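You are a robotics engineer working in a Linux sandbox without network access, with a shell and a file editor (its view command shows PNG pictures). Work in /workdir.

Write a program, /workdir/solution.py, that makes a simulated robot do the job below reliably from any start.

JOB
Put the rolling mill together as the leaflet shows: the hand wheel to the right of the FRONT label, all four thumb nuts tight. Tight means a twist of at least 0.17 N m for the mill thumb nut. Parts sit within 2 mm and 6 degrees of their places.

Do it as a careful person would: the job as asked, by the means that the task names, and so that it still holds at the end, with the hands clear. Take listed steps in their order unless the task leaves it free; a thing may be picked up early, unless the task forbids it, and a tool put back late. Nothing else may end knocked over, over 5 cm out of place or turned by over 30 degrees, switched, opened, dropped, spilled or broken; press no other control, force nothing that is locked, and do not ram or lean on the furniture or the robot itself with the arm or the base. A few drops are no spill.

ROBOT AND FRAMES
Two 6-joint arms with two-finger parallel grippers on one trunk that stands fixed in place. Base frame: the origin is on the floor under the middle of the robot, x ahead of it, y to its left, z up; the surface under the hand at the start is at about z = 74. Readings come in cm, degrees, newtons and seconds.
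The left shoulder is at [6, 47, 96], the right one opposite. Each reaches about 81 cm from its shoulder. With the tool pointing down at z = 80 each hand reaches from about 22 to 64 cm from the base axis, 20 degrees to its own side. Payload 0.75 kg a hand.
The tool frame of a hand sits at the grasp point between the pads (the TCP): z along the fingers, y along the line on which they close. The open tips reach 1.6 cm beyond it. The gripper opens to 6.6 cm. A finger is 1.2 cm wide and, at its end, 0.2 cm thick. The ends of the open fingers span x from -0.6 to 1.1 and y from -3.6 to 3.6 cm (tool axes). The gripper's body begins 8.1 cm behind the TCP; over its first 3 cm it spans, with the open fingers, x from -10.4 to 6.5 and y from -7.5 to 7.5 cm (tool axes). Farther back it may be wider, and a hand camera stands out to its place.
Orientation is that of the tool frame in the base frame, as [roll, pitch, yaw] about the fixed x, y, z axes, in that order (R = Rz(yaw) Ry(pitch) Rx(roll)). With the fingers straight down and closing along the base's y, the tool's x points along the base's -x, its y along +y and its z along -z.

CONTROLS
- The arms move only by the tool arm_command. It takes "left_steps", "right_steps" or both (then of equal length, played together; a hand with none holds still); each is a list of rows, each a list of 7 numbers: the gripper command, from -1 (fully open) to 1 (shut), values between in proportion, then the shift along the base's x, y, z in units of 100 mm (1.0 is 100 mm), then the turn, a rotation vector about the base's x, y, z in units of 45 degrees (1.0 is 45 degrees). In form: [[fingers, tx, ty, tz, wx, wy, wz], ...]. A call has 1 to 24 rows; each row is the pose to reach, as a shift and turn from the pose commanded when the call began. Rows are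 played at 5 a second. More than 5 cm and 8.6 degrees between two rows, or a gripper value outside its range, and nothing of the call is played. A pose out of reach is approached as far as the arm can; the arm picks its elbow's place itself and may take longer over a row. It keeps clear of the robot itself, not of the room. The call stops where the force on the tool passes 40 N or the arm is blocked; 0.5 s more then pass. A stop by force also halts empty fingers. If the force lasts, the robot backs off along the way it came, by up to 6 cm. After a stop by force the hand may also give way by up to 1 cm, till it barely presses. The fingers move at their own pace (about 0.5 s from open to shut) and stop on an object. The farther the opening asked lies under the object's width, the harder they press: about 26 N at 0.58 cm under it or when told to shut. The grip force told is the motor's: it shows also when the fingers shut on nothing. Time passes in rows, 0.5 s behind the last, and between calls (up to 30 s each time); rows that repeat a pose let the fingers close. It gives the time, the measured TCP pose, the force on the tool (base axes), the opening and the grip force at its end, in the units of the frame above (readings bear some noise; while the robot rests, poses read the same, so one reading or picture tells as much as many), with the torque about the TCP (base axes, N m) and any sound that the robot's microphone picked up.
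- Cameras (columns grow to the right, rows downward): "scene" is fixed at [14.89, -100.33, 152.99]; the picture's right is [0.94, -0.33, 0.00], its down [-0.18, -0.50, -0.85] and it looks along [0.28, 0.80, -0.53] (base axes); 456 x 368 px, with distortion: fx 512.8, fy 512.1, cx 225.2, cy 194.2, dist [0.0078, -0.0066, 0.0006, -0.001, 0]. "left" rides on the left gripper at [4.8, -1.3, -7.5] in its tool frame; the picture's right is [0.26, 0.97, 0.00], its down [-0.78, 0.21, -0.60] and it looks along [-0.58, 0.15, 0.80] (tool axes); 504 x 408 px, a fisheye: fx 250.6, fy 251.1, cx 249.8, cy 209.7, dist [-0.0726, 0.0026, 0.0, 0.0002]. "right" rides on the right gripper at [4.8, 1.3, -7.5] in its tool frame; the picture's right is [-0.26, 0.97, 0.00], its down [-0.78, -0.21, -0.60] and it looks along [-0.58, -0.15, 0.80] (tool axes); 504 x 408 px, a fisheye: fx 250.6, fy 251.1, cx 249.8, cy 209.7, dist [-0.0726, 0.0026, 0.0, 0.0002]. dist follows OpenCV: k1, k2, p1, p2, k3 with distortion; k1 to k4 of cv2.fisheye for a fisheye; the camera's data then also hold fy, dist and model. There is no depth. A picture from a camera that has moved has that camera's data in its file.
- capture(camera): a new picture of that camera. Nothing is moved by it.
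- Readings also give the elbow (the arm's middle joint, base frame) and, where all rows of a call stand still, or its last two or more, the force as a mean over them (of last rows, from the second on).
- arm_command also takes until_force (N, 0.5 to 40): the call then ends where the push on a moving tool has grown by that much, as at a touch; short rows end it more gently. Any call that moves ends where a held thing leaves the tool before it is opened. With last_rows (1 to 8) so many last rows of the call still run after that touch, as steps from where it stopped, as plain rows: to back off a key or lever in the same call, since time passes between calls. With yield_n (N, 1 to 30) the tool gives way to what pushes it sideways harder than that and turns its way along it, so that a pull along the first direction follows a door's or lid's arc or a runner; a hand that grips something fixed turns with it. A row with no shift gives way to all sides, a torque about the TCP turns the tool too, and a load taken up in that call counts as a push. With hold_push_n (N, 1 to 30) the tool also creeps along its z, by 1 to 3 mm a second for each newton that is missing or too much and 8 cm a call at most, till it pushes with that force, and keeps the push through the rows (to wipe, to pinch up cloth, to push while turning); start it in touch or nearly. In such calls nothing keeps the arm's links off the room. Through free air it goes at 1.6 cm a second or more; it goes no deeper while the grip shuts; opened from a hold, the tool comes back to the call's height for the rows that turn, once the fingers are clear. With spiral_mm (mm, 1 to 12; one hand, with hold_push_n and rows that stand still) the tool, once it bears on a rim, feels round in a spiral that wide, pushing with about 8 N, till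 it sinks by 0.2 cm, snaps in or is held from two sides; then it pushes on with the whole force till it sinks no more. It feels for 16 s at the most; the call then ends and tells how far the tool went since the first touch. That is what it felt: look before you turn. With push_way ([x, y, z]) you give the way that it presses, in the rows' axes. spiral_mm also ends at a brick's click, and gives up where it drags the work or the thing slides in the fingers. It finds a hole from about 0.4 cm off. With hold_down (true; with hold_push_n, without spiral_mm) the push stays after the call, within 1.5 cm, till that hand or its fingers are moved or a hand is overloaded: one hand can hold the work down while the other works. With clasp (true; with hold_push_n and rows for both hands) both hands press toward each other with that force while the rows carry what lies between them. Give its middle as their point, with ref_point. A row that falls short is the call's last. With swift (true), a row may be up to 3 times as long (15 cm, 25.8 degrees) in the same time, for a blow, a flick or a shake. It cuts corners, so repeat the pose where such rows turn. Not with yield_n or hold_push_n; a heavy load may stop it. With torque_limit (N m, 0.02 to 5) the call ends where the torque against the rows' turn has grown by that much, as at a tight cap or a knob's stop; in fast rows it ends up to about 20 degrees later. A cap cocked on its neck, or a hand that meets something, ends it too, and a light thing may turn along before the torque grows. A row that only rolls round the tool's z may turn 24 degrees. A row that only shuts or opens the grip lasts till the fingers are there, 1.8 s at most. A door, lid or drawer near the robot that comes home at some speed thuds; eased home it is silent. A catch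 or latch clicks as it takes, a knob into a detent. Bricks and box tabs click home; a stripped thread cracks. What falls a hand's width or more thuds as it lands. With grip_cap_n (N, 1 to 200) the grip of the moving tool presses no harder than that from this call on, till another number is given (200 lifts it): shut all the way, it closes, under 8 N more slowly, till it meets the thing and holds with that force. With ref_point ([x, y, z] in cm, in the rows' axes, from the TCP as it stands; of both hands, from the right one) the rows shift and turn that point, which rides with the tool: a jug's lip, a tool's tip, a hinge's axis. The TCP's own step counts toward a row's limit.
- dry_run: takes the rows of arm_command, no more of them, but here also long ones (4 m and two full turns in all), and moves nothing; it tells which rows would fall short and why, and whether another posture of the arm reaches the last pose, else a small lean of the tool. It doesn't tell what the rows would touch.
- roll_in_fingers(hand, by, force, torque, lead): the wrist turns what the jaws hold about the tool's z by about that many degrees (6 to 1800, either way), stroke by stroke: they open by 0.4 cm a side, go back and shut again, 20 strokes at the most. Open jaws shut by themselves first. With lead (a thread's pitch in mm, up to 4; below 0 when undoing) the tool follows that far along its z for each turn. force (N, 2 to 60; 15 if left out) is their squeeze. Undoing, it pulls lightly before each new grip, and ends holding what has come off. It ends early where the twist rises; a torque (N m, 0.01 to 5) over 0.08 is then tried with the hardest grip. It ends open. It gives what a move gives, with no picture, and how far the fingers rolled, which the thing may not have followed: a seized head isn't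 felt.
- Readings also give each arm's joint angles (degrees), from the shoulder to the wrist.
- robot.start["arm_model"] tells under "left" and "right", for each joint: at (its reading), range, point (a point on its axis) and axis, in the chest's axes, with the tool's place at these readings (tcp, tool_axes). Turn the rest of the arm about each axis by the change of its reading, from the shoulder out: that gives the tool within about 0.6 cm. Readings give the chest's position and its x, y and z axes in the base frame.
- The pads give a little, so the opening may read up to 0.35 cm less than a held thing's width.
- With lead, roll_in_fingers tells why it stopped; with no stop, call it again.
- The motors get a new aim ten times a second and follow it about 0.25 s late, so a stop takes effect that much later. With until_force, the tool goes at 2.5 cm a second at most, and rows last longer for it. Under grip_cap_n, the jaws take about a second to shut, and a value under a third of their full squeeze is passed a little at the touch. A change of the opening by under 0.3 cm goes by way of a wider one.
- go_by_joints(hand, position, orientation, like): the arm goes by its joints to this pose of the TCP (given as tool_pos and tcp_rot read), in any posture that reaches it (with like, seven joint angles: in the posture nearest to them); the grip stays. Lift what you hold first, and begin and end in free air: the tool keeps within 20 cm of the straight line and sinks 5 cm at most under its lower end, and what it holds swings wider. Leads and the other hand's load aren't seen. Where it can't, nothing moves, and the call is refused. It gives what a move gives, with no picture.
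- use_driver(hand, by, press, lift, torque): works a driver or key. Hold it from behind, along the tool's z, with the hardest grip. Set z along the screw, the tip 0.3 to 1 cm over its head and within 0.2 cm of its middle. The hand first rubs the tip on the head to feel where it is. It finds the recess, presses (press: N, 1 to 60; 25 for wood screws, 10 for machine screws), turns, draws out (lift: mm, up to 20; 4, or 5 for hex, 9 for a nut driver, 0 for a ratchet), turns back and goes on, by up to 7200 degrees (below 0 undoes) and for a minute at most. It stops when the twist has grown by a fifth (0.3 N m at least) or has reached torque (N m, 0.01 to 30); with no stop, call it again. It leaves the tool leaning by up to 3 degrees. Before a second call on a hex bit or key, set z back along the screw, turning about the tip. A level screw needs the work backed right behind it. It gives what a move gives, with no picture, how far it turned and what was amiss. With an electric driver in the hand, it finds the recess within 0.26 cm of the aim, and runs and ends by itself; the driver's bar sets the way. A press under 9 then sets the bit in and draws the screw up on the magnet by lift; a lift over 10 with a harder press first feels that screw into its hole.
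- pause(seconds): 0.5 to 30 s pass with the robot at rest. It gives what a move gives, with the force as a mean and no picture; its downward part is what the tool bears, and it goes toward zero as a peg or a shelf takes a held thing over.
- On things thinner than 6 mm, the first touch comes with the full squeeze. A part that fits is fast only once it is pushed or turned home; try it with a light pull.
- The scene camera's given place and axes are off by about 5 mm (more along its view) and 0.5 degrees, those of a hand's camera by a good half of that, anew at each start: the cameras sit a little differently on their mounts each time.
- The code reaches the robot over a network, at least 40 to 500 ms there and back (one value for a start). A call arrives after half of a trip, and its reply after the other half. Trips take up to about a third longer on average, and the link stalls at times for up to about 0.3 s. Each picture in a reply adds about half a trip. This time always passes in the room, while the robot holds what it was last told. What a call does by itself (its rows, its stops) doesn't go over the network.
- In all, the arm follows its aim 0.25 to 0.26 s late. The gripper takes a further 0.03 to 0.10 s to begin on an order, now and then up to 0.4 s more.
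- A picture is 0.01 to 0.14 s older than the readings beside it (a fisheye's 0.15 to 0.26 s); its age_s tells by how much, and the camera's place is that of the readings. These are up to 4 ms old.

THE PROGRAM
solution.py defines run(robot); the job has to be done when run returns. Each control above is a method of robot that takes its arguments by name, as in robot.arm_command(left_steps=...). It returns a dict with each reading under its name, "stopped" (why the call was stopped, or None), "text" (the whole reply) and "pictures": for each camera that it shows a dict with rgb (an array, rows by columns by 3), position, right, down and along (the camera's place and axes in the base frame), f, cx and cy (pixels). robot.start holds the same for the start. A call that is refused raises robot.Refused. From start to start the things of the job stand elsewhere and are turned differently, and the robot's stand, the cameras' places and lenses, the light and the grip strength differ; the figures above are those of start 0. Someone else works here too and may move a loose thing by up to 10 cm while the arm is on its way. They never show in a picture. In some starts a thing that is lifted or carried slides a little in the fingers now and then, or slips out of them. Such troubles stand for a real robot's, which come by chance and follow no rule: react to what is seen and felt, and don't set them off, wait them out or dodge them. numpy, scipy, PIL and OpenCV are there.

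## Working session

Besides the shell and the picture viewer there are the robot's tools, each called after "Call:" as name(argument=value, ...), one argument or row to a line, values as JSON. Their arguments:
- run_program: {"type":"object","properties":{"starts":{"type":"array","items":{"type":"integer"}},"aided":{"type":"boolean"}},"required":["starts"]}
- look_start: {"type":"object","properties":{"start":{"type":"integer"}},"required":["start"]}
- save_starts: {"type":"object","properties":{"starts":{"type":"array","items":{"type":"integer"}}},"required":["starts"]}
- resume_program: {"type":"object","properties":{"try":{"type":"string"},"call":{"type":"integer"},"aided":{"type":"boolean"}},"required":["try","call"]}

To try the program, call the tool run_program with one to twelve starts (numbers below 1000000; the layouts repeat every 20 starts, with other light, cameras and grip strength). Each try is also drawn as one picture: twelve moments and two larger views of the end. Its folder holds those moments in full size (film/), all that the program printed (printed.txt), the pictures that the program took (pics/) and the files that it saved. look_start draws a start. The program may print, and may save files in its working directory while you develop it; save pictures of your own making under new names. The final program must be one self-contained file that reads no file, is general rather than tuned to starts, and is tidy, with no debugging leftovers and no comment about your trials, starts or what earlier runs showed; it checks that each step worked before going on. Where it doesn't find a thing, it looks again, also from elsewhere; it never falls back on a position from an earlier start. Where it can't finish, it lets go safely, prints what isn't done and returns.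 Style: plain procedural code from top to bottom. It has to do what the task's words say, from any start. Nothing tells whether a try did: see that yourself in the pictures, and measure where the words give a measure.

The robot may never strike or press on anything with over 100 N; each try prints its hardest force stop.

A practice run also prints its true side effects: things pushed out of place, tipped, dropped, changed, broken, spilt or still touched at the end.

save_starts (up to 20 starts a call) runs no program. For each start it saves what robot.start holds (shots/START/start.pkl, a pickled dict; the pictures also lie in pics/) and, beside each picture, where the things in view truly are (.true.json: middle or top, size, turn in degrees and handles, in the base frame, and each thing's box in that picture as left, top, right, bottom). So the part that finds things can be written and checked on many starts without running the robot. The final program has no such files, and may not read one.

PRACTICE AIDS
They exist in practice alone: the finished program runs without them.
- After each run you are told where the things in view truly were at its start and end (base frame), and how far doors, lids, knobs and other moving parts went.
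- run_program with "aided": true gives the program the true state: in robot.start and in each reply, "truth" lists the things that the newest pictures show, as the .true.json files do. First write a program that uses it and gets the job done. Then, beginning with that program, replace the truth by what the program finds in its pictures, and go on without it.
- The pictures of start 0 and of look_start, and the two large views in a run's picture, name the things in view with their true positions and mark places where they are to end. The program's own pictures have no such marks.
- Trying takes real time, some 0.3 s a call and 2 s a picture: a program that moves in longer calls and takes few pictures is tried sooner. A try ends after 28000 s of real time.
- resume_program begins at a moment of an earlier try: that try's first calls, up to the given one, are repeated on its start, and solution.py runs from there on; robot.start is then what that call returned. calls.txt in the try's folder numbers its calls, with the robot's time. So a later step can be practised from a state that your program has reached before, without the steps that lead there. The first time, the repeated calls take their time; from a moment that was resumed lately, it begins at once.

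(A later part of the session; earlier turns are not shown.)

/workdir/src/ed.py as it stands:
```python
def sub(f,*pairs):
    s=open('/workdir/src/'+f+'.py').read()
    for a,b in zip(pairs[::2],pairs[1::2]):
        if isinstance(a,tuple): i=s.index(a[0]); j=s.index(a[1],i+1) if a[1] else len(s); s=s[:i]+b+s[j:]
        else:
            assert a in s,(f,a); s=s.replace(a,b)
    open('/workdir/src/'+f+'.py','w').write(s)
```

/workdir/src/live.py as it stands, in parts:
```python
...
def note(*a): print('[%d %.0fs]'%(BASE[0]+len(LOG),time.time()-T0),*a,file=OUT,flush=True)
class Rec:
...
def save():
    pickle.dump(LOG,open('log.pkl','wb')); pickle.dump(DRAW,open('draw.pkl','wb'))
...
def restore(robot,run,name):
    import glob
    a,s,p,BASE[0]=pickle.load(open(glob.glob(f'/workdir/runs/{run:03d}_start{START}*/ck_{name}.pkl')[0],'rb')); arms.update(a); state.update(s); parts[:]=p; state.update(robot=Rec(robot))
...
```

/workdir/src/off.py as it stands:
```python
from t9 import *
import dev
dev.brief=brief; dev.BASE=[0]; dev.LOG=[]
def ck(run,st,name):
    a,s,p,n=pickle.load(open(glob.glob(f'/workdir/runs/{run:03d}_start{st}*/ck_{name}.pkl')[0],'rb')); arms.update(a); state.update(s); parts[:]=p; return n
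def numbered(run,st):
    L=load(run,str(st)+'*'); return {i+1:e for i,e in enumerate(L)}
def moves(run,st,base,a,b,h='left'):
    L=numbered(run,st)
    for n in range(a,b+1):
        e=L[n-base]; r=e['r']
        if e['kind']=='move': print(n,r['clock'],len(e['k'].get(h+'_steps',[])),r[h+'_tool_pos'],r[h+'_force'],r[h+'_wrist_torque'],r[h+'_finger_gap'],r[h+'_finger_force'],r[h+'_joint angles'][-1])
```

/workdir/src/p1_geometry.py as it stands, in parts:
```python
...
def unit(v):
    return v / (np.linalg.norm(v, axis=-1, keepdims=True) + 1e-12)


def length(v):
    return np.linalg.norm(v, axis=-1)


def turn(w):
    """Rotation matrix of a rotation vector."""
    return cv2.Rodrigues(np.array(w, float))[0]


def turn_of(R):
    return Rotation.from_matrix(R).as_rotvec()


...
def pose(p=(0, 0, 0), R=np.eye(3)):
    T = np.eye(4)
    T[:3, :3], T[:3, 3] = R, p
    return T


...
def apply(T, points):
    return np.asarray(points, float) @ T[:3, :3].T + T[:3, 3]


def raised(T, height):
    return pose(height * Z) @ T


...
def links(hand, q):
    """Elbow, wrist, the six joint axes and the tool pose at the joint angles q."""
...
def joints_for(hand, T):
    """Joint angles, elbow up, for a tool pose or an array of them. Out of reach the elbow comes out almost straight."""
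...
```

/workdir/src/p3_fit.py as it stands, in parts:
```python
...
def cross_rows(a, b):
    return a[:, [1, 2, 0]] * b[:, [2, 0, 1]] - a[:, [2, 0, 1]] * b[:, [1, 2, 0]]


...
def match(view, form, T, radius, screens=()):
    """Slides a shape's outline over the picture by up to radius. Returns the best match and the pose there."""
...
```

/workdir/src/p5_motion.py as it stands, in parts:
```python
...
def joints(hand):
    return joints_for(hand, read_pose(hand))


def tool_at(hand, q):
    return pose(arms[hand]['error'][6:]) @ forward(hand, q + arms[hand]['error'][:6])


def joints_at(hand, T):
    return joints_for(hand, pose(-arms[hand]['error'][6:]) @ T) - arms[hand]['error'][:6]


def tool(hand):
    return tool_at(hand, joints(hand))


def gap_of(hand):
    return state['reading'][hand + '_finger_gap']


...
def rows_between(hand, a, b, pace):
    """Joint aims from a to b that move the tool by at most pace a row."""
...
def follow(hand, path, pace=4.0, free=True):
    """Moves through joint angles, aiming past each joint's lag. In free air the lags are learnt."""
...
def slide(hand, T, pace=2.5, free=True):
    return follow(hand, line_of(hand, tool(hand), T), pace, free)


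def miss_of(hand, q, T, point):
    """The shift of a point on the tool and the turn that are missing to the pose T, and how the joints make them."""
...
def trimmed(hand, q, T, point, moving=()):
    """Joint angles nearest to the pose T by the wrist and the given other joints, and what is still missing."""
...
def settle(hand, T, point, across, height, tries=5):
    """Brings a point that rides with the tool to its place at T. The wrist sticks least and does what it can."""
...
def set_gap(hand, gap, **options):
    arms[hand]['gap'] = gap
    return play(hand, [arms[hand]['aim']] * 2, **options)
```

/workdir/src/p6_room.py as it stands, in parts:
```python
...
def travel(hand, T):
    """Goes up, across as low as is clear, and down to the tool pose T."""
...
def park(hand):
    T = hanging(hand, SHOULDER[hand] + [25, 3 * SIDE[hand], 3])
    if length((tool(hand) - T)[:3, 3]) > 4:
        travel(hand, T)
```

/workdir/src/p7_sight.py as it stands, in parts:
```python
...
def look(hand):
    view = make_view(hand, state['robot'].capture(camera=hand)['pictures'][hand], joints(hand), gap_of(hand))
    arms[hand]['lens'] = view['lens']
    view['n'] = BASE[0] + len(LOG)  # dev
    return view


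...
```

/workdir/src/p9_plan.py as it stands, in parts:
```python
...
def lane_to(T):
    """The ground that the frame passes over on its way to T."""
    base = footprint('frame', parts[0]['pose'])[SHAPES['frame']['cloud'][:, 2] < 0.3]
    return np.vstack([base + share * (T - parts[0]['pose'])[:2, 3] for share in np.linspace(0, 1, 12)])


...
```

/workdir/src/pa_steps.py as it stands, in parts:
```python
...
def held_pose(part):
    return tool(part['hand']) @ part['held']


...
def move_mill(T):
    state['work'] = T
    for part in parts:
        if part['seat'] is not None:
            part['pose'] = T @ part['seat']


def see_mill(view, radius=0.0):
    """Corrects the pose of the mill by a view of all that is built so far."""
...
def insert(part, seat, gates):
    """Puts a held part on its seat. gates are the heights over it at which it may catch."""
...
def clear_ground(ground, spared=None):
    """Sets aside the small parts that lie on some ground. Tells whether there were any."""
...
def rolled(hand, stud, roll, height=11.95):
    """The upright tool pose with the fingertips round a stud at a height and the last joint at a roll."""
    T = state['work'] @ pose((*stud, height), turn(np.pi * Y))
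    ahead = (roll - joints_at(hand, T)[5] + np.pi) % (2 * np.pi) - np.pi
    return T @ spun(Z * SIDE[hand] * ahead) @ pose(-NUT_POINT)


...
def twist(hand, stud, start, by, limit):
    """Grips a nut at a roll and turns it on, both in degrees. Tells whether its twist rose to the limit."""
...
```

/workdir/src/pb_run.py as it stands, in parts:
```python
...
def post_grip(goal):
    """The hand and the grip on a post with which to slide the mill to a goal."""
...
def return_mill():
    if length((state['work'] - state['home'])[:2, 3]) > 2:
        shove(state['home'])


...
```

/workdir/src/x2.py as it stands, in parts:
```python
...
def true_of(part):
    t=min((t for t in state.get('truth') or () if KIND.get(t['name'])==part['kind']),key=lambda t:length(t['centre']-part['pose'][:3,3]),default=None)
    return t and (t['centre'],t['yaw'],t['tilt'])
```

```bash
cd /workdir && ./lg 25 43 537 1057 | grep -E "twist|!!|SEAT" | sed 's/.*!! arm_command stopped in row \([0-9]*\).*/R\1/; s/^[0-9]* twist \([.0-9]*\) \([.0-9]*\) \([.0-9]*\) \([-0-9]*\).*/\1:\3:\4;/; s/.*SEATED.*/\n/' | tr '\n' ' ' | fold -w 4000; echo; ./lg 25 20 | cut -c1-150
```

```text
.12:33.4:329; .12:32.9:329; .12:33.1:329; .12:33.4:329; .12:32.8:330; .12:33.0:330; R13 .12:33.0:272; R8 .3:33.4:9; .19:32.9:13; R2 .12:33.1:5; R11 .3:32.4:13; R4 .19:32.9:1;   .12:33.0:329; .12:32.8:329; .12:33.3:329; .12:33.1:329; .12:33.0:330; .12:33.0:329; R10 .12:32.6:216; .3:33.1:20; .19:33.3:13; R2 .12:32.8:6; .3:33.2:19; .19:32.6:14; R3 .12:33.0:10; .3:32.3:20; .19:32.7:14; R3 .12:33.0:12; .3:32.9:19; .19:33.2:14; R3 .12:32.8:12; .3:33.0:19; .19:33.1:14; R3 .12:32.4:15; .3:33.0:19; R3 .19:32.8:1;   .12:32.5:329; .12:32.6:329; .12:33.4:329; .12:33.3:329; .12:32.9:329; .12:32.9:329; R12 .12:33.1:240; R7 .3:32.9:8; R4 .19:32.7:1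;   .12:32.7:329; .12:33.0:329; .12:32.9:330; .12:32.9:329; .12:33.6:329; .12:32.5:329; R13 .12:32.7:257; .3:33.3:20; .19:32.8:13; R2 .12:32.9:6; .3:33.5:20; .19:33.4:14; R2 .12:33.0:8; .3:32.9:20; .19:32.8:14; R2 .12:32.5:9; .3:32.9:19; .19:32.7:14; R2 .12:32.4:9; .3:32.8:19; .19:33.6:14; R2 .12:32.7:9; .3:32.4:19; .19:32.9:14; R3 .12:33.1:9; .3:33.1:19; .19:32.9:14; R3 .12:33.2:9; .3:33.4:20; .19:32.5:14; R3 .12:33.3:11; .3:33.0:20; .19:32.9:13; R3 .12:32.4:13; .3:33.3:19; .19:33.1:13; R3 .12:33.6:13; .3:32.6:19; .19:33.6:14; R3 .12:32.5:15; .3:32.8:19; .19:33.5:14; R3 .12:32.6:15; .3:33.3:20; .19:33.2:13; R3 .12:32.6:16; .3:32.7:20; R4 .19:32.5:1;   
129 SHOVED [39.71 9.46 74.83 -.23 .35 1.09] [39.68 9.63 74.8 0. 0. -.15]
160 SEATED .48 50 [0. -.02 -.04] [.1 -.05 -.03] ([40.2, 5.7, 79.0], 92.0, 0)
207 SEATED .52 50 [.01 -.02 -.05] [.14 .27 .05] ([39.8, 14.1, 79.0], -88.0, 0)
243 SEATED .53 141 [-.01 -.19 -.24] [.09 2.66 .43] ([40.1, 8.9, 79.7], -88.0, 11)
274 SEATED .53 86 [.01 -.02 .02] [-.49 .04 .58] ([40.2, 5.8, 81.3], 93.0, 0)
304 SEATED .43 62 [0. -0. -.01] [.55 .06 .11] ([39.8, 14.1, 81.3], -88.0, 0)
336 SEATED .47 136 [-.04 -0. -.02] [-.07 4.51 -.02] ([40.0, 9.9, 82.9], -88.0, 4)
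366 SEATED .34 62 [0. 0. -.02] [.15 -.99 -.16] ([40.2, 5.7, 84.1], 92.0, 0)
396 SEATED .57 95 [-.02 .05 .06] [.71 .54 .79] ([39.8, 14.2, 84.1], -88.0, 0)
432 SEATED .50 335 [.01 .1 .2] [-.59 -.43 .57] ([40.0, 10.0, 86.7], -87.0, 0)
455 SEATED .14 47 [.06 -.16 -.01] [.98 .15 -0.] ([55.0, -.9, 75.5], 15.0, 180)
475 RETRY
485 RETRY
497 RETRY
514 SEATED .79 67 [-.15 .06 -.04] [.55 .2 -.3] ([44.1, 14.3, 87.5], -90.0, 0)
541 SEATED .45 63 [-.15 -.07 0.] [.2 -.37 .76] ([35.8, 5.6, 87.5], -133.0, 0)
563 SEATED .70 69 [-.09 -.05 -.1] [2.44 1. .69] ([35.5, 14.0, 87.5], -108.0, 0)
570 TROUBLE a nut was missed
579 TROUBLE a nut was missed
588 TROUBLE a nut was missed
596 TROUBLE a nut was missed
605 TROUBLE a nut was missed
614 TROUBLE a nut was missed
614 GAVE UP 15
```

```bash
cd /workdir && ./lg 25 44 | cut -c1-130; ./lg 25 51 130 141 | cut -c1-150 | head -12
```

```text
61 !! arm_command ["left hand out of reach, approached as far as the arm can: row 18 (row 18: the arm would meet the robot's body;
64 !! arm_command ["left hand out of reach, approached as far as the arm can: row 7 (row 7: the arm would meet the robot's body; s
129 SHOVED [41.61 11.86 74.7 -.19 .88 .9] [41.3 11.67 74.8 0. 0. -.23]
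156 SEATED .60 49 [.02 -.04 -.04] [-.01 .46 -.23] ([41.9, 7.9, 79.0], 91.0, 0)
165 TROUBLE the bronze slipped from the fingers
217 SEATED .56 66 [.01 -.02 -.01] [.46 -.2 -.16] ([41.7, 16.3, 79.0], -88.0, 0)
252 SEATED .51 145 [.01 -.09 -.13] [.9 -.09 -.38] ([41.8, 11.2, 79.8], -89.0, 11)
281 SEATED .61 64 [.04 -.04 -.02] [.12 -1.89 -.18] ([41.9, 7.9, 81.3], 92.0, 0)
311 SEATED .61 61 [.06 -.02 -.03] [.35 -1.66 .36] ([41.7, 16.3, 81.3], -88.0, 0)
342 SEATED .58 120 [.03 -.1 -.11] [-1.22 .29 .03] ([41.8, 12.0, 82.9], -88.0, 11)
389 SEATED .55 102 [.07 -0. -.01] [.79 .82 -.17] ([41.9, 7.9, 84.1], -88.0, 0)
414 SEATED .50 76 [.01 -.01 .03] [-.11 .52 .16] ([41.7, 16.3, 84.1], -88.0, 0)
435 !! arm_command stopped in row 4 (right hand): the held thing left the tool; the commanded pose is now the measured one []
435 TROUBLE the yoke slipped from the fingers
498 TROUBLE a yoke was not found
549 TROUBLE a yoke was not found
600 TROUBLE a yoke was not found
651 TROUBLE a yoke was not found
702 TROUBLE a yoke was not found
702 GAVE UP 10
130 shove [-.66 -.37] [-.05 -.41 -.97] [17.0, -15.7, -10.6] 1.79
131 shove [-.6 -.34] [-.43 -.65 -1.57] [17.5, -13.0, -11.3] 1.79
132 shove [-.33 -.21] [-.77 -.69 -2.] [17.9, -13.7, -10.6] 1.79
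133 shove [-.12 .05] [-.89 -.31 -2.22] [17.5, -12.7, -3.5] 1.79
138 mill .54 221 [.09 .21 .13 -.32 .32 3.02]
138 mill .54 221 [-0. -0. -0. -.01 .03 -.01]
138 SHOVED [37.63 7.83 74.92 -.34 .35 2.59] [37.42 7.67 74.8 0. 0. -.42]
138 CHECKPOINT 1 cpu 22 clock 269.4
138 plan bronze [28.53 19.44 75.36 -30.56 -21.86 70.22] cost inf left seat lean 35 0 2.45 1
138 TROUBLE there is no way to grip the bronze
139 plan bronze [28.53 19.44 75.36 -30.56 -21.86 70.22] cost inf left seat lean 35 0 2.45 1
139 TROUBLE there is no way to grip the bronze
```

```bash
cd /workdir/src && export OMP_NUM_THREADS=1 OPENBLAS_NUM_THREADS=1 && cat > t19.py <<'E'
from off import *
L=numbered(25,43); h='left'
for n in list(range(578,606))+list(range(655,690))+list(range(780,793)):
    e=L[n]
    if e['kind']=='move' and 'torque_limit' in e['k']:
        r=e['r']; p=L[n-1]['r']; pp=L[n-2]['r']
        print(n,e['k']['torque_limit'],'tz',pp[h+'_wrist_torque'][2],p[h+'_wrist_torque'][2],r[h+'_wrist_torque'][2],'q6',p[h+'_joint angles'][-1],r[h+'_joint angles'][-1],'gap',p[h+'_finger_gap'],r[h+'_finger_gap'],'dt %.1f'%(r['clock']-p['clock']),p[h+'_force'],r[h+'_force'],(r['stopped'] or '')[15:18])
print(L[791]['r']['text'] if L[791]['r']['stopped'] else [L[n]['r']['stopped'] for n in range(786,793)])
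E
python t19.py
```

```text
579 0.3 tz -0.02 -0.15 -0.02 q6 149.6 140.5 gap 2.22 2.22 dt 3.4 [7.5, -9.7, 3.1] [-12.5, 13.0, -0.8] 8 (
585 0.19 tz 0.06 0.13 0.29 q6 140.1 126.8 gap 2.22 2.26 dt 5.6 [12.8, -12.8, 0.5] [12.5, -12.7, 1.2] 
589 0.12 tz -0.05 -0.04 -0.28 q6 164.7 160.3 gap 2.26 2.3 dt 1.1 [8.2, -8.4, -0.8] [-12.4, 14.7, -0.2] 2 (
595 0.3 tz 0.05 0.02 -0.02 q6 150.2 137.2 gap 2.22 2.22 dt 4.6 [-1.5, -0.3, 3.5] [-10.4, 11.9, -4.8] 11 
604 0.19 tz 0.0 0.06 -0.1 q6 139.6 138.8 gap 2.18 2.22 dt 1.4 [-7.0, 7.7, 0.8] [-10.8, 11.3, -2.4] 4 (
659 0.3 tz 0.02 0.0 0.07 q6 149.5 129.9 gap 2.26 2.22 dt 4.8 [1.6, -3.1, 0.9] [-0.9, 0.3, 0.0] 
663 0.19 tz -0.07 -0.12 0.24 q6 139.8 126.5 gap 2.26 2.18 dt 4.8 [-1.1, 1.6, -0.3] [-3.3, 2.2, 0.3] 
667 0.12 tz -0.05 -0.07 -0.38 q6 164.8 159.1 gap 2.22 2.22 dt 1.2 [3.1, -1.3, 0.8] [-0.5, -0.4, 0.0] 2 (
673 0.3 tz 0.08 0.17 0.19 q6 150.3 130.7 gap 2.22 2.26 dt 4.8 [5.2, -6.2, -0.3] [4.6, -5.9, 0.0] 
677 0.19 tz -0.11 -0.15 0.02 q6 139.4 126.4 gap 2.26 2.22 dt 5.1 [5.2, -5.8, -0.1] [5.5, -5.6, 0.2] 
681 0.12 tz -0.09 -0.03 -0.22 q6 164.8 155.3 gap 2.22 2.22 dt 1.2 [0.3, -0.3, 0.5] [0.5, -1.7, 0.9] 3 (
687 0.3 tz 0.1 0.1 0.14 q6 150.3 130.3 gap 2.22 2.26 dt 5.2 [-8.8, 7.2, 1.1] [-4.2, 3.3, 0.2] 
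783 0.3 tz 0.02 -0.07 -0.07 q6 149.7 141.6 gap 2.22 2.22 dt 3.7 [4.1, -3.7, -0.5] [0.2, -0.1, 0.6] 7 (
789 0.19 tz 0.06 0.03 -0.14 q6 140.0 139.1 gap 2.22 2.22 dt 1.4 [11.0, -9.0, 1.3] [-2.2, 3.2, 0.3] 4 (
[None, None, None, 'stopped in row 4 (left hand): the torque grew by the amount asked; the commanded pose is now the measured one', None, None, None]
```

```bash
cd /workdir && ./lg 25 20 433 514 | cut -c1-140; ./lg 25 44 420 442 | cut -c1-140; grep "find bronze" runs/025_start51/out.txt
```

```text
435 pick .72 [39.68 20.35 75.45 9.03 5.17 1.18] [.08 -.21 -.14 -.35 -.08 .08]
441 held .42 [-.06 .02 -0. -.35 .27 -.73] 2.27
443 held .35 [-.01 .01 .08 -.22 .62 -.39] 2.27
443 mill .56 305 [-.03 -.06 .03 -.72 .06 .13]
443 line [-.09 -.2 1.15] [1.22 .96 .11]
444 lower 1.00 [-.01 -.01 .49] [14.4, -12.2, -1.7] 2.27
449 line [.01 .04 .92]
450 lower .20 [.13 -.06 .44] [5.2, -4.4, 1.9] 2.27
451 lower -.30 [.01 -.25 .2] [7.4, -6.6, 8.8] 2.23
455 mill .56 348 [.01 -.07 .04 -.12 .02 .09]
455 SEATED .14 47 [.06 -.16 -.01] [.98 .15 -0.] ([55.0, -.9, 75.5], 15.0, 180)
455 CHECKPOINT 11 cpu 33 clock 648.9
455 plan nut [39.56 -8.79 75.5 .09 -0. -.37] cost 2.6 left seat lean 25 25 2.35 2
457 pick .79 [39.42 -8.69 75.48 .02 .03 .12] [-.15 .09 -.02 -.07 .04 .49]
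463 held .78 [-.05 .01 -.1 -.02 .59 .04] 2.23
465 held .75 [0. 0. .01 0. .11 -.01] 2.23
465 mill .50 417 [-0. .03 -.02 .11 -.12 -.15]
465 line [-.05 .32 2.27] [-.2 .12 .86]
467 held .69 [-0. .01 -.01 -.28 -.3 .23] 2.23
467 mill .53 367 [-.04 .02 -0. .06 .2 -.05]
467 line [-.24 .19 1.25] [.53 -.31 -.04]
468 lower 1.00 [.04 .22 .98] [-6.6, 6.4, .2] 2.23
473 line [-.05 .01 .98]
474 lower .20 [.27 -.12 .63] [.6, 1.2, 5.9] 2.23
475 feel [.08 -.25 .61] [1.3, -2.0, 8.4] 2.23
475 RETRY
477 held .73 [0. 0. 0. -.08 .62 .16] 2.23
477 mill .50 402 [.05 .02 .1 -.01 -.01 .11]
477 line [0. .12 1.75] [.14 .34 -.14]
478 lower 1.00 [.18 .1 1.14] [2.4, .3, 3.9] 2.23
483 line [.02 -.05 1.05]
484 lower .20 [-.01 -.03 .41] [.3, .1, 4.8] 2.23
485 lower -.30 [.02 -.05 .37] [-4.3, 4.1, 9.0] 2.23
485 RETRY
487 held .71 [.01 0. 0. -.06 1.65 .11] 2.23
487 mill .50 406 [.09 .02 -.01 .05 -.23 -.14]
487 line [-.07 .13 1.94] [.73 1.65 -.05]
489 held .74 [0. -.01 0. .19 .17 -.18] 2.23
489 mill .50 394 [-.12 -.05 -.04 -.03 .19 .03]
489 line [-.08 .06 1.5] [.01 .2 .25]
490 lower 1.00 [-.02 -.07 1.22] [.9, -1.1, 2.9] 2.23
495 line [.02 .08 1.11]
496 lower .20 [.08 -.04 .53] [-.6, .2, 6.6] 2.23
497 lower -.30 [.09 -.05 .49] [-3.7, 1.6, 10.2] 2.23
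497 RETRY
499 held .74 [.01 0. -.01 -.05 1.09 .12] 2.23
499 mill .49 405 [.02 .02 .02 -.04 .11 -.02]
499 line [-.1 -.07 1.91] [.43 1.02 -.18]
501 held .70 [-0. 0. -0. -.17 .05 .17] 2.23
501 mill .49 398 [-.03 .01 -.06 -.04 -.04 -.01]
501 line [.07 .01 1.65] [.3 -.03 -.1]
502 lower 1.00 [.01 .07 1.08] [.6, -1.1, 2.6] 2.23
507 line [-.11 .13 .97]
508 lower .20 [.05 -.03 .53] [-1.6, .5, 6.5] 2.23
509 feel [-.06 .03 -.06] [-1.7, 1.3, .5] 2.23
510 lower -.30 [-.04 .02 -.08] [-2.5, .8, 7.6] 2.23
514 mill .52 349 [.08 -.03 .02 .04 -.17 .15]
514 SEATED .79 67 [-.15 .06 -.04] [.55 .2 -.3] ([44.1, 14.3, 87.5], -90.0, 0)
514 CHECKPOINT 12 cpu 36 clock 719.9
514 plan nut [49.94 -14.88 75.5 0. 0. -60.] cost .4 right seat lean 10 10 2.35 2
424 held .50 [-.01 .01 -.06 -.41 -.41 -.29] 2.96
426 held .46 [.46 -0. .4 .69 -.88 -.27] 2.96
426 mill .42 115 [.12 -.1 .16 -.74 .08 .1]
426 line [-.59 -.19 2.21] [.68 -.33 .28]
428 held .46 [.01 -0. -.01 .46 -1.26 -.08] 2.96
428 mill .45 111 [-.03 -.02 .01 -.2 .13 .05]
428 line [-.39 -.27 2.26] [.83 -.24 -.01]
430 held .47 [-.02 .01 -.03 .98 -1.15 -.9] 2.96
430 mill .53 95 [-.05 -.07 -.03 -.14 .31 .08]
430 line [-.58 -.51 2.21] [1.04 -.9 -.15]
432 held .47 [.01 -.01 -0. .97 -1.69 -.75] 2.96
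432 mill .49 59 [-.02 .02 .02 .18 .01 -.08]
432 line [-.95 -1.13 2.2] [.85 -.89 .09]
434 lower 2.50 [-.16 -.27 1.95] [6.8, 9.8, -3.8] 2.96
435 !! arm_command stopped in row 4 (right hand): the held thing left the tool; the commanded pose is now the measured one []
435 TROUBLE the yoke slipped from the fingers
[56 66s]   find bronze False 0.49 [ 28.53  19.44  75.26 -30.56 -21.86  70.22]
[56 68s]   find bronze False 0.48 [ 34.07  16.82  75.68   9.23 -11.18  65.76]
```

```bash
cd /workdir/src && export OMP_NUM_THREADS=1 OPENBLAS_NUM_THREADS=1 && cat >> off.py <<'E'
def aims_of(L):
    cmd={'left':None,'right':None}; out=[]
    for n,e in L.items():
        if e['kind']!='move': continue
        k,r=e['k'],e['r']
        if e['name']=='go_by_joints': cmd[k['hand']]=pose(k['position'],Rotation.from_euler('xyz',k['orientation'],True).as_matrix()); continue
        h='left' if 'left_steps' in k else 'right'
        if r['stopped'] or 'out of reach' in r['text']: cmd[h]=None
        if cmd[h] is None: continue
        row=np.array(k[h+'_steps'][-1]); cmd[h]=pose(cmd[h][:3,3]+10*row[1:4],turn(row[4:]*45*DEG)@cmd[h][:3,:3])
        state['reading']=r; out.append((n,h,joints_for(h,cmd[h]),joints(h),np.r_[r[h+'_force'],100*np.array(r[h+'_wrist_torque'])],r[h+'_finger_gap'],r[h+'_finger_force']))
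    return out
E
cat > t20.py <<'E'
from off import *
for h in SIDE: arms[h]=dict(error=np.zeros(9))
for st in (20,43,44):
  A=aims_of(numbered(25,st))
  for h in SIDE:
    D=[a for a in A if a[1]==h]; E=np.array([a[3]-a[2] for a in D]); J=np.array([miss_of(h,a[3],pose(),np.zeros(3))[1] for a in D]); tau=np.einsum('nij,ni->nj',J,np.array([a[4] for a in D]))
    print(st,h,len(D),'K',[int(1/np.polyfit(tau[:,j],E[:,j],1)[0]/100) for j in range(6)],'corr',np.array([np.corrcoef(tau[:,j],E[:,j])[0,1] for j in range(6)]),'off',np.array([np.polyfit(tau[:,j],E[:,j],1)[1] for j in range(6)])/DEG)
    if st==43 and h=='left':
        for a,b,name in ((30,60,'free'),(152,165,'bronze'),(208,225,'wheel'),(245,258,'double'),(325,335,'roller'),(422,430,'yoke'),(1065,1078,'gear'),(1143,1153,'handle')):
            s=[i for i,d in enumerate(D) if a<=d[0]<=b and (d[6]>15 or name=='free')]
            print(name,len(s),'lag',E[s].mean(0)/DEG,'Fz',np.mean([D[i][4][2] for i in s]).round(1),'Jz',J[s][:,2].mean(0))
E
python t20.py
```

```text
20 left 380 K [127, 196, 397, 140, 2093, 27] corr [0.66 0.66 0.62 0.43 0.11 0.5 ] off [-0.01  1.03  0.41 -0.04  0.13  0.05]
20 right 112 K [307, 329, 434, 243, 2715, 17] corr [0.37 0.44 0.56 0.21 0.12 0.72] off [ 0.04  1.22  0.42 -0.02  0.14 -0.02]
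43 left 739 K [155, 275, 471, 161, 1625, 20] corr [0.54 0.48 0.61 0.38 0.18 0.67] off [-0.    1.09  0.52 -0.01  0.03 -0.  ]
free 5 lag [ 0.03  1.03  0.16 -0.04  0.07 -0.02] Fz 0.8 Jz [  0.   -36.03 -28.21  -1.18   0.83   0.  ]
bronze 11 lag [-0.02  1.53  0.41  0.15  0.07 -0.05] Fz -1.0 Jz [  0.   -52.53 -27.68   0.9    0.62   0.  ]
wheel 14 lag [-0.02  1.3   0.83 -0.27  0.05 -0.01] Fz -2.9 Jz [  0.   -51.37 -29.49   1.92  -1.52  -0.  ]
double 9 lag [-0.01  1.38  1.13 -0.21 -0.38 -0.03] Fz -2.2 Jz [  0.   -54.01 -26.71   3.25   3.21  -0.  ]
roller 8 lag [ 0.07  1.43  0.86 -0.11 -0.17  0.09] Fz -2.8 Jz [  0.   -53.19 -29.67  -0.33  -1.03   0.  ]
yoke 0 lag [nan nan nan nan nan nan] Fz nan Jz [nan nan nan nan nan nan]
gear 0 lag [nan nan nan nan nan nan] Fz nan Jz [nan nan nan nan nan nan]
handle 0 lag [nan nan nan nan nan nan] Fz nan Jz [nan nan nan nan nan nan]
43 right 223 K [562, 281, 500, 200, -17104, 25] corr [ 0.29  0.47  0.5   0.23 -0.02  0.53] off [-0.02  1.2   0.53 -0.07  0.14 -0.01]
44 left 355 K [137, 220, 371, 325, 1284, 18] corr [0.56 0.61 0.72 0.19 0.22 0.74] off [-0.02  0.94  0.45 -0.05  0.11 -0.03]
44 right 121 K [385, 386, 399, 215, 2124, 16] corr [0.3  0.26 0.8  0.29 0.21 0.84] off [-0.05  1.01  0.48 -0.05  0.09  0.03]/workdir/src/t20.py:11: RuntimeWarning: Mean of empty slice.
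  print(name,len(s),'lag',E[s].mean(0)/DEG,'Fz',np.mean([D[i][4][2] for i in s]).round(1),'Jz',J[s][:,2].mean(0))
numpy/_core/_methods.py:136: RuntimeWarning: invalid value encountered in divide
  ret = um.true_divide(
numpy/_core/fromnumeric.py:3860: RuntimeWarning: Mean of empty slice.
  return _methods._mean(a, axis=axis, dtype=dtype,
numpy/_core/_methods.py:144: RuntimeWarning: invalid value encountered in scalar divide
  ret = ret.dtype.type(ret / rcount)
```

```bash
cd /workdir/src && export OMP_NUM_THREADS=1 OPENBLAS_NUM_THREADS=1 && cat > t20.py <<'E'
from off import *
import re
for h in SIDE: arms[h]=dict(error=np.zeros(9))
R={}; K=np.array([50,200,220,60,37,10])*100.
for st in (20,43,44):
  A={a[0]:a for a in aims_of(numbered(25,st))}; kind=None
  for l in open(f'/workdir/runs/025_start{st}/out.txt'):
    m=re.match(r'\[(\d+) \d+s\] +(\w+) (\w+)',l)
    if not m: continue
    if m[2]=='plan': kind=m[3]
    if m[2]=='held' and kind and int(m[1])-1 in A:
        for d in (-1,1):
          if int(m[1])+d in A:
            n,h,aim,q,F,_,_=A[int(m[1])+d]; J=miss_of(h,q,pose(),TIPS)[1]
            R.setdefault((kind,d),[]).append((F[2],J[2]@(q-aim),J[2]@(J[2]/K),*((q-aim)[[1,2,4]]/DEG)))
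        kind=None
for k,v in sorted(R.items(),key=lambda x:x[0][::-1]): print(k,len(v),np.mean(v,0),np.std(v,0)[:2])
E
python t20.py
```

```text
('bronze', -1) 9 [-6.32 -1.81  0.12  1.85  0.94 -0.1 ] [0.45 0.62]
('cap', -1) 10 [-6.43 -2.78  0.21  2.25  1.04 -0.05] [0.56 0.96]
('double', -1) 6 [-6.92 -1.89  0.12  2.02  0.81 -0.01] [0.78 0.57]
('gear', -1) 2 [-6.2  -1.51  0.11  1.95  0.3  -0.1 ] [0.2  0.35]
('handle', -1) 1 [-6.5  -2.16  0.15  2.22  0.66  0.08] [0. 0.]
('nut', -1) 16 [-5.33 -2.55  0.19  2.34  0.6   0.15] [0.53 0.61]
('roller', -1) 3 [-9.37 -3.9   0.22  3.18  1.18  0.01] [0.69 0.38]
('wheel', -1) 3 [-10.57  -3.31   0.17   2.97   1.23  -0.19] [0.45 0.39]
('yoke', -1) 3 [-10.97  -3.87   0.24   3.04   1.03  -0.03] [1.1  1.23]
('bronze', 1) 9 [ 2.4  -0.52  0.15  0.45  0.29  0.01] [0.5  0.15]
('cap', 1) 10 [ 1.89 -0.82  0.18  0.69  0.33  0.07] [1.21 0.36]
('double', 1) 6 [ 1.77 -0.84  0.16  0.68  0.44 -0.15] [0.91 0.42]
('gear', 1) 2 [ 1.7  -1.57  0.31  1.1   0.27  0.32] [0.   0.68]
('handle', 1) 1 [ 1.8  -1.21  0.3   0.31  1.32 -0.33] [0. 0.]
('nut', 1) 16 [ 2.42 -0.91  0.2   0.95 -0.15  0.34] [0.72 0.59]
('roller', 1) 3 [-0.8  -0.88  0.16  0.82  0.31  0.02] [0.65 0.06]
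('wheel', 1) 3 [ 0.07 -0.99  0.17  0.84  0.46  0.17] [0.26 0.07]
('yoke', 1) 3 [-1.97 -3.23  0.31  2.33  0.67  0.23] [0.83 0.88]
```

```bash
cd /workdir && python - <<'E'
import sys; sys.path.insert(0,'src')
from ed import sub
sub('p5_motion',"state = {}\n","STIFFNESS = np.array([5000, 20000, 22000, 6000, 3700, 1000])\nstate = {}\n",
"def lose_aim(hand):",'''def aim_for(hand, q, way=0):
    """The aim at which the joints, each going its way, come to rest at q while the hand exerts its force."""
    back, ahead = arms[hand]['lags']
    return q - 0.5 * (back * (1 - way) + ahead * (1 + way)) + arms[hand]['force'] @ rates_of(hand, q, TIPS)[:3] / STIFFNESS


def lose_aim(hand):''',
"np.clip(joints(hand) - arm['lags'].mean(0), AIM_LOW","np.clip(aim_for(hand, joints(hand)), AIM_LOW",
"""    back, ahead = arm['lags']
    last,""","    last,",
"""        aim = q - 0.5 * (back * (1 - way) + ahead * (1 + way))
        aims += rows_between(hand, aims[-1], np.clip(aim, AIM_LOW""","""        aims += rows_between(hand, aims[-1], np.clip(aim_for(hand, q, way), AIM_LOW""",
("def miss_of(","def trimmed("),'''def rates_of(hand, q, point):
    """How each joint shifts a point on the tool and turns the tool."""
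    elbow, wrist, axes, T = links(hand, q + arms[hand]['error'][:6])
    levers = apply(T, point) - np.array([SHOULDER[hand], SHOULDER[hand], elbow, wrist, wrist, wrist])
    return np.c_[cross_rows(axes, levers), axes].T


def miss_of(hand, q, T, point):
    """The shift of a point on the tool and the turn that are missing to the pose T, and how the joints make them."""
    S = tool_at(hand, q)
    return np.r_[apply(T, point) - apply(S, point), turn_of(T[:3, :3] @ S[:3, :3].T)], rates_of(hand, q, point)


''')
sub('pa_steps',"def level_slack(","""WEIGHTS = {'wheel': 5.0, 'roller': 3.7, 'yoke': 4.7, 'double': 1.3, 'cap': 0.8, 'bronze': 0.6, 'nut': 0.2, 'gear': 0.9,
           'handle': 1.1}


def level_slack(""",
"""        part['pose'], arms[part['hand']]['load'], state['dropped'] = held_pose(part), None, True
""","""        part['pose'], state['dropped'] = held_pose(part), True
        arms[part['hand']].update(load=None, force=0 * Z)
""",
"    arms[hand]['load'] = part\n","    arms[hand].update(load=part, force=WEIGHTS[part['kind']] * Z)\n",
"""    part['hand'] = arms[hand]['load'] = None
""","""    part['hand'] = None
    arms[hand].update(load=None, force=0 * Z)
""",
"wrist = trimmed(hand, q, pivot @ sway @ inv(pivot) @ middle, foot)[0] - arms[hand]['lags'].mean(0)","wrist = aim_for(hand, trimmed(hand, q, pivot @ sway @ inv(pivot) @ middle, foot)[0])",
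"wrist = trimmed(hand, np.r_[q[:5], angle], rolled(hand, stud, angle), NUT_POINT)[0] - arms[hand]['lags'].mean(0)","wrist = aim_for(hand, trimmed(hand, np.r_[q[:5], angle], rolled(hand, stud, angle), NUT_POINT)[0])")
sub('pb_run',("def shove(goal):","    set_gap(hand, 1.8 + PLAY)\n    slide(hand, tool(hand) @"),'''def haul(hand, goal):
    """Brings the hand that holds the mill to a goal, with as much force as that takes. It bears some of the weight."""
    arm = arms[hand]
    for _ in range(24):
        rest = (apply(goal, TIPS) - apply(tool(hand), TIPS)) * [1, 1, 0]
        if length(rest) < 0.5 or gap_of(hand) < 1.2:
            break
        T = pose(-rest * max(0, 1 - 2.0 / length(rest))) @ goal
        if not follow(hand, [joints_at(hand, T)], 0.6, free=False):
            break
        behind, rates = apply(T, TIPS) - apply(tool(hand), TIPS), rates_of(hand, joints(hand), TIPS)[:3]
        slant = np.vstack([np.eye(2), LIFT * unit(rest)[:2]])
        force = arm['force'] + slant @ np.linalg.solve((rates / STIFFNESS @ rates.T @ slant)[:2], 0.7 * behind[:2])
        arm['force'] = force * min(1, 35 / length(force))
        note('  shove', rest[:2], behind, arm['force'], state['reading'][hand + '_force'], gap_of(hand))  # dev
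    arm['force'] = 0 * Z
    T = pose((apply(tool(hand), TIPS) - apply(goal, TIPS)) * [1, 1, 0]) @ goal
    follow(hand, [joints_at(hand, T)], 1.5, free=False)
    return T


LIFT = 0.5


def shove(goal):
    """Slides the mill over the board to a goal."""
    clear_ground(lane_to(goal))
    hand, grip = post_grip(goal)
    park(OTHER[hand])
    arms[hand]['gap'] = OPEN
    travel(hand, state['work'] @ grip @ pose(-5 * Z))
    see_mill(look(hand), 1.0)
    set_gap(hand, 1.8 + PLAY)
    slide(hand, state['work'] @ grip)
    settle(hand, state['work'] @ grip, TIPS, 0.15, 0.3)
    set_gap(hand, 0)
    move_mill(haul(hand, goal @ grip) @ inv(grip))
''',"'load': None, 'tint'","'load': None, 'force': 0 * Z,\n                      'tint'")
sub('live',"state.update(robot=Rec(robot))","state.update(robot=Rec(robot),reading=robot.start if 'left_tool_pos' in robot.start else s['reading'])\n    for a in arms.values(): a.setdefault('force',0*Z)")
E
cat > solution.py <<'E'
exec(open('/workdir/src/live.py').read())
def run(robot):
  try:
    restore(robot,25,18); hand='left'; stud=STUDS[2]
    nut=min((p for p in parts if p['kind']=='nut'),key=lambda p:length(p['seat'][:2,3]-stud))
    arms[hand]['gap']=4.0; travel(hand, rolled(hand, stud, -165 * DEG * SIDE[hand], 15)); see_mill(look(hand), 0.6); note(true_of(nut))
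    slide(hand, rolled(hand, stud, -165 * DEG * SIDE[hand], 12.1))
    for limit in (0.19,0.25,0.32):
      for by in (14,28,56,110):
        note('EXP',limit,by,[twist(hand,stud,-150,by,limit) for _ in range(4)])
      look(hand); note('EXP',true_of(nut))
    slide(hand, raised(tool(hand), 3))
    return_mill()
  except Exception: note(traceback.format_exc())
  finally: save()
E
```

```text
(no output)
```

Call:
resume_program(
  try="025_start43",
  call=1057,
  aided=true,
)

```text
start 43: the program ran to its end; ended at 2236 s after 340 calls; force stops 1, the hardest at 40 N; side effects: mill frame was pushed out of place; picture: runs/026_start43/film.png
truly, at the start (base frame, cm): bronze bearing block middle [43.0, 37.7, 74.8], turned 54.0 degrees; bronze bearing block middle [44.9, 18.8, 75.6], turned 0.0 degrees; hand wheel roller middle [55.4, 23.1, 77.9], turned -90.0 degrees; double bearing block middle [34.6, 24.4, 76.0], turned 75.0 degrees; double bearing block middle [50.5, 41.6, 75.5], turned -24.0 degrees; plain roller middle [62.7, 24.0, 77.9], turned -90.0 degrees; blue bearing cap middle [35.4, -1.7, 76.0], turned -163.0 degrees; blue bearing cap middle [68.5, 20.4, 75.6], turned -28.0 degrees; mill yoke middle [62.9, -13.3, 77.1], turned 6.0 degrees; adjusting gear middle [33.7, -13.9, 75.5], turned -3.0 degrees; adjusting gear middle [50.2, -32.5, 75.0], turned -44.0 degrees; gap handle middle [46.8, -22.3, 77.2], turned 95.0 degrees; mill thumb nut middle [38.1, 14.1, 75.5], turned -27.0 degrees; mill thumb nut middle [39.4, 5.1, 75.5], turned -38.0 degrees; mill thumb nut middle [40.0, -2.6, 75.5], turned -90.0 degrees; mill thumb nut middle [40.0, -8.4, 75.5], turned -90.0 degrees
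truly, at the end (base frame, cm): bronze bearing block middle [40.2, 14.1, 79.0], turned 90.0 degrees; bronze bearing block middle [40.3, 5.6, 79.0], turned 90.0 degrees; hand wheel roller middle [40.3, 8.8, 79.7], turned -90.0 degrees; double bearing block middle [40.3, 5.6, 81.3], turned 90.0 degrees; double bearing block middle [40.2, 14.0, 81.3], turned -90.0 degrees; plain roller middle [40.3, 9.8, 82.8], turned -90.0 degrees; blue bearing cap middle [40.3, 5.6, 84.1], turned 91.0 degrees; blue bearing cap middle [40.2, 14.0, 84.1], turned -90.0 degrees; mill yoke middle [40.3, 9.9, 86.7], turned 90.0 degrees; adjusting gear middle [33.5, -13.8, 75.5], turned -3.0 degrees; adjusting gear middle [50.2, -32.5, 75.0], turned -44.0 degrees; gap handle middle [46.8, -22.3, 77.2], turned 95.0 degrees; mill thumb nut middle [44.6, 5.7, 86.9], turned 58.0 degrees; mill thumb nut middle [36.0, 5.6, 86.9], turned -124.0 degrees; mill thumb nut middle [35.9, 14.0, 86.9], turned 176.0 degrees; mill thumb nut middle [44.5, 14.1, 86.9], turned -77.0 degrees
```

```bash
cd /workdir && ./lg 26 43 0 | grep -E "EXP|shove|SHOVED|Error|File|force on|crack"; ./lg 26 43 0 | grep -E "twist|!!" | sed 's/.*!! arm_command stopped in row \([0-9]*\).*/R\1/; s/^[0-9]* twist \([.0-9]*\) \([.0-9]*\) \([.0-9]*\) \([-0-9]*\).*/\4;/' | tr '\n' ' '
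```

```text
1084 EXP .19 14 [True, False, True, True]
1112 EXP .19 28 [True, True, True, True]
1136 EXP .19 56 [True, True, True, True]
1170 EXP .19 110 [True, True, True, True]
1171 EXP ([36.0, 5.6, 86.9], -119.0, 0)
1196 EXP .25 14 [True, True, True, True]
1220 EXP .25 28 [True, True, True, True]
1246 EXP .25 56 [True, True, True, True]
1274 EXP .25 110 [True, True, True, True]
1275 EXP ([36.0, 5.6, 86.9], -121.0, 0)
1301 EXP .32 14 [True, True, True, False]
1329 EXP .32 28 [True, True, True, True]
1355 EXP .32 56 [True, True, True, True]
1382 EXP .32 110 [True, True, True, True]
1383 EXP ([36.0, 5.6, 86.9], -124.0, 0)
1391 !! arm_command stopped in row 4 (left hand): the force on the tool passed its limit at 40 N (the readings are from after the stop); the commanded pose is now the mea []
1397 SHOVED [40.26 9.79 74.81 -.31 -.21 .32] [54.11 2.88 74.8 0. 0. 0.]
 File "solution.py", line 13, in run
 File "/workdir/src/pb_run.py", line 84, in return_mill
 shove(state['home'])
 File "/workdir/src/pb_run.py", line 72, in shove
R3 1; 13; R4 1; R4 1; R3 2; R3 1; R3 1; R3 1; R3 2; R3 1; R3 2; R3 1; R3 3; R3 3; R2 3; R3 4; R4 2; R5 3; R3 2; R6 3; R3 2; R3 2; R3 3; R3 2; R3 3; R3 3; R3 3; R3 4; R3 3; R3 5; R3 4; R3 5; R7 5; R7 6; R7 5; 13; R4 6; R5 7; R5 7; R5 6; R3 7; R12 44; R3 8; R3 6; R3 9; R3 8; R3 9; R3 10; R4 
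```

```bash
cd /workdir && python - <<'E'
import sys; sys.path.insert(0,'src')
from ed import sub
sub('pa_steps',"twist(hand, stud, -150, 20, FIRM)","twist(hand, stud, -150, 50, FIRM)","twist(hand, stud, -140, 14, TIGHT)","twist(hand, stud, -140, 40, TIGHT)","0.12, 0.3, 0.19","0.12, 0.28, 0.2")
sub('pb_run',("def haul(","LIFT = 0.5"),'''def haul(hand, goal):
    """Brings the hand that holds the mill to a goal, with as much force as that takes. It bears some of the weight."""
    def rest():
        return (apply(goal, TIPS) - apply(tool(hand), TIPS)) * [1, 1, 0]

    way, effort = unit(rest()), 8.0
    for _ in range(40):
        before = rest()
        if before @ way < 0.6 or gap_of(hand) < 1.2:
            break
        course = unit(before - (before @ way - 5) * way)
        arms[hand]['force'] = effort * (course + LIFT * Z)
        if not follow(hand, [joints_at(hand, pose(0.2 * course - before) @ goal)], 1.0, free=False):
            break
        note('  shove', rest()[:2], '%.2f' % (tool(hand) - goal)[2, 3], arms[hand]['force'], state['reading'][hand + '_force'], gap_of(hand))  # dev
        effort = np.clip(effort + 2 * (min(1.5, before @ way) - (before - rest()) @ way), 4, 30)
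    arms[hand]['force'], T = 0 * Z, pose(-rest()) @ goal
    follow(hand, [joints_at(hand, T)], 1.5, free=False)
    return T


''')
E
cat > solution.py <<'E'
exec(open('/workdir/src/live.py').read())
def run(robot):
  try:
    restore(robot,25,21)
    return_mill()
  except Exception: note(traceback.format_exc())
  finally: save()
E
```

```text
(no output)
```

Call:
resume_program(
  try="025_start43",
  call=1163,
  aided=true,
)

```text
start 43: the program ran to its end; ended at 2015 s after 29 calls; force stops 1, the hardest at 40 N; side effects: none; picture: runs/027_start43/film.png
truly, at the start (base frame, cm): bronze bearing block middle [43.0, 37.7, 74.8], turned 54.0 degrees; bronze bearing block middle [44.9, 18.8, 75.6], turned 0.0 degrees; hand wheel roller middle [55.4, 23.1, 77.9], turned -90.0 degrees; double bearing block middle [34.6, 24.4, 76.0], turned 75.0 degrees; double bearing block middle [50.5, 41.6, 75.5], turned -24.0 degrees; plain roller middle [62.7, 24.0, 77.9], turned -90.0 degrees; blue bearing cap middle [35.4, -1.7, 76.0], turned -163.0 degrees; blue bearing cap middle [68.5, 20.4, 75.6], turned -28.0 degrees; mill yoke middle [62.9, -13.3, 77.1], turned 6.0 degrees; adjusting gear middle [33.7, -13.9, 75.5], turned -3.0 degrees; adjusting gear middle [50.2, -32.5, 75.0], turned -44.0 degrees; gap handle middle [46.8, -22.3, 77.2], turned 95.0 degrees; mill thumb nut middle [38.1, 14.1, 75.5], turned -27.0 degrees; mill thumb nut middle [39.4, 5.1, 75.5], turned -38.0 degrees; mill thumb nut middle [40.0, -2.6, 75.5], turned -90.0 degrees; mill thumb nut middle [40.0, -8.4, 75.5], turned -90.0 degrees
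truly, at the end (base frame, cm): bronze bearing block middle [51.5, 8.4, 79.0], turned 85.0 degrees; bronze bearing block middle [50.7, 0.0, 79.0], turned 85.0 degrees; hand wheel roller middle [51.0, 3.2, 79.7], turned -95.0 degrees; double bearing block middle [50.7, 0.0, 81.3], turned 85.0 degrees; double bearing block middle [51.5, 8.4, 81.3], turned -95.0 degrees; plain roller middle [51.1, 4.2, 82.8], turned -95.0 degrees; blue bearing cap middle [50.7, 0.1, 84.1], turned 85.0 degrees; blue bearing cap middle [51.5, 8.4, 84.1], turned -95.0 degrees; mill yoke middle [51.2, 4.3, 86.7], turned 85.0 degrees; adjusting gear middle [50.8, 0.2, 87.4], turned -129.0 degrees; adjusting gear middle [51.5, 8.5, 87.4], turned -86.0 degrees; gap handle middle [51.1, 4.3, 88.8], turned 85.0 degrees; mill thumb nut middle [55.0, -0.3, 86.9], turned 52.0 degrees; mill thumb nut middle [46.4, 0.4, 86.9], turned -123.0 degrees; mill thumb nut middle [47.2, 8.8, 86.9], turned 171.0 degrees; mill thumb nut middle [55.7, 8.0, 86.9], turned -82.0 degrees
```

```bash
cd /workdir && ./lg 27 43 0 | grep -E "EXP|shove|SHOVED|Error|force on|crack"
```

```text
1171 shove [14.01 -6.94] .00 [7.17 -3.55 4.] [-9.9, 4.6, 1.0] 1.79
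1172 shove [13.98 -6.93] .00 [9.81 -4.87 5.48] [-16.8, 5.1, 1.1] 1.79
1173 shove [13.96 -6.93] .00 [12.45 -6.18 6.95] [-22.6, 15.0, -1.0] 1.79
1174 shove [13.93 -6.92] .00 [15.09 -7.53 8.43] [-25.6, 15.8, -4.9] 1.79
1175 shove [13.3 -7.] .05 [17.72 -8.85 9.9] [-20.7, 13.3, -11.7] 1.79
1176 shove [12.55 -6.87] .09 [18.71 -11.08 10.87] [-19.9, 14.4, -14.4] 1.83
1177 shove [11.91 -6.7] .15 [19.51 -12.71 11.64] [-19.8, 15.3, -14.3] 1.83
1178 shove [11.19 -6.26] .35 [20.58 -14.17 12.49] [-19.5, 18.1, -15.8] 1.79
1179 shove [10.21 -5.77] .60 [21.89 -14.59 13.15] [-18.8, 18.7, -16.3] 1.79
1180 shove [9.19 -5.3] .68 [22.56 -15.03 13.55] [-20.6, 20.2, -15.2] 1.79
1181 shove [8.05 -4.64] .80 [23.09 -15.58 13.93] [-21.4, 20.8, -14.7] 1.79
1182 shove [6.87 -4.08] .83 [23.68 -15.4 14.12] [-24.7, 22.8, -13.2] 1.83
1183 shove [5.56 -3.39] .94 [23.94 -15.72 14.32] [-21.8, 20.4, -15.7] 1.83
1184 shove [4.25 -2.74] .98 [24.08 -15.55 14.33] [-25.6, 24.0, -12.3] 1.83
1185 shove [2.9 -2.] 1.03 [24.17 -15.56 14.37] [-24.0, 22.5, -13.5] 1.87
1186 !! arm_command stopped in row 2 (left hand): the force on the tool passed its limit at 40 N (the readings are from after the stop); the commanded pose is now the mea []
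1192 SHOVED [51.01 4.17 74.75 -.42 .54 -4.64] [54.11 2.88 74.8 0. 0. 0.]
 shove(state['home'])
 File "/workdir/src/pb_run.py", line 72, in shove
```

```bash
cd /workdir && python - <<'E'
import sys; sys.path.insert(0,'src')
from ed import sub
sub('pb_run',"        costs = costs + 0.2 * length(goal[:3, 3] - SHOULDER[hand])\n","        costs = costs + 20 * abs(unit((goal - state['work'])[:3, 3]) @ unit(goal[:3, 3] - SHOULDER[hand]))\n")
E
```

```text
(no output)
```

Call:
resume_program(
  try="025_start43",
  call=1163,
  aided=true,
)

```text
start 43: the program ran to its end; ended at 1993 s after 13 calls; force stops 0; side effects: mill frame was pushed out of place; picture: runs/028_start43/film.png
truly, at the start (base frame, cm): bronze bearing block middle [43.0, 37.7, 74.8], turned 54.0 degrees; bronze bearing block middle [44.9, 18.8, 75.6], turned 0.0 degrees; hand wheel roller middle [55.4, 23.1, 77.9], turned -90.0 degrees; double bearing block middle [34.6, 24.4, 76.0], turned 75.0 degrees; double bearing block middle [50.5, 41.6, 75.5], turned -24.0 degrees; plain roller middle [62.7, 24.0, 77.9], turned -90.0 degrees; blue bearing cap middle [35.4, -1.7, 76.0], turned -163.0 degrees; blue bearing cap middle [68.5, 20.4, 75.6], turned -28.0 degrees; mill yoke middle [62.9, -13.3, 77.1], turned 6.0 degrees; adjusting gear middle [33.7, -13.9, 75.5], turned -3.0 degrees; adjusting gear middle [50.2, -32.5, 75.0], turned -44.0 degrees; gap handle middle [46.8, -22.3, 77.2], turned 95.0 degrees; mill thumb nut middle [38.1, 14.1, 75.5], turned -27.0 degrees; mill thumb nut middle [39.4, 5.1, 75.5], turned -38.0 degrees; mill thumb nut middle [40.0, -2.6, 75.5], turned -90.0 degrees; mill thumb nut middle [40.0, -8.4, 75.5], turned -90.0 degrees
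truly, at the end (base frame, cm): bronze bearing block middle [40.2, 14.1, 79.0], turned 91.0 degrees; bronze bearing block middle [40.3, 5.6, 79.0], turned 91.0 degrees; hand wheel roller middle [40.2, 8.9, 79.7], turned -89.0 degrees; double bearing block middle [40.3, 5.6, 81.3], turned 91.0 degrees; double bearing block middle [40.2, 14.0, 81.3], turned -89.0 degrees; plain roller middle [40.3, 9.8, 82.8], turned -89.0 degrees; blue bearing cap middle [40.3, 5.7, 84.1], turned 91.0 degrees; mill yoke middle [40.3, 10.0, 86.7], turned 91.0 degrees; adjusting gear middle [40.4, 5.8, 87.4], turned -123.0 degrees; adjusting gear middle [40.2, 14.2, 87.4], turned -81.0 degrees; gap handle middle [40.3, 10.0, 88.8], turned 91.0 degrees; mill thumb nut middle [44.6, 5.7, 86.9], turned 58.0 degrees; mill thumb nut middle [36.0, 5.6, 86.9], turned -117.0 degrees; mill thumb nut middle [35.9, 14.0, 86.9], turned 177.0 degrees; mill thumb nut middle [44.5, 14.1, 86.9], turned -77.0 degrees; mill frame middle [40.2, 9.9, 81.1], turned -89.0 degrees
```

```bash
cd /workdir && ./lg 28 43 0 | grep -E "post|shove|SHOVED|Error|!!|Trouble"
```

```text
1163 post 7.171090866670431 right [-4.52 -4.2 5.31 0. 140. 0.] 40.0000000000683 [array([71., 55., 60., -45., 59., 95.]), array([55., 55., 60., -45., 49., 83.])]
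1169 shove [13.63 -6.72] .03 [7.17 -3.55 4.] [-15.2, -8.6, -2.7] 1.79
1170 !! arm_command stopped in row 4 (right hand): the arm was blocked; the commanded pose is now the measured one []
1176 SHOVED [40.32 9.79 74.73 -.42 -.13 2.19] [54.11 2.88 74.8 0. 0. 0.]
 shove(state['home'])
 File "/workdir/src/pb_run.py", line 72, in shove
 raise Trouble('the mill did not slide far enough')
<run_path>.Trouble: the mill did not slide far enough
```

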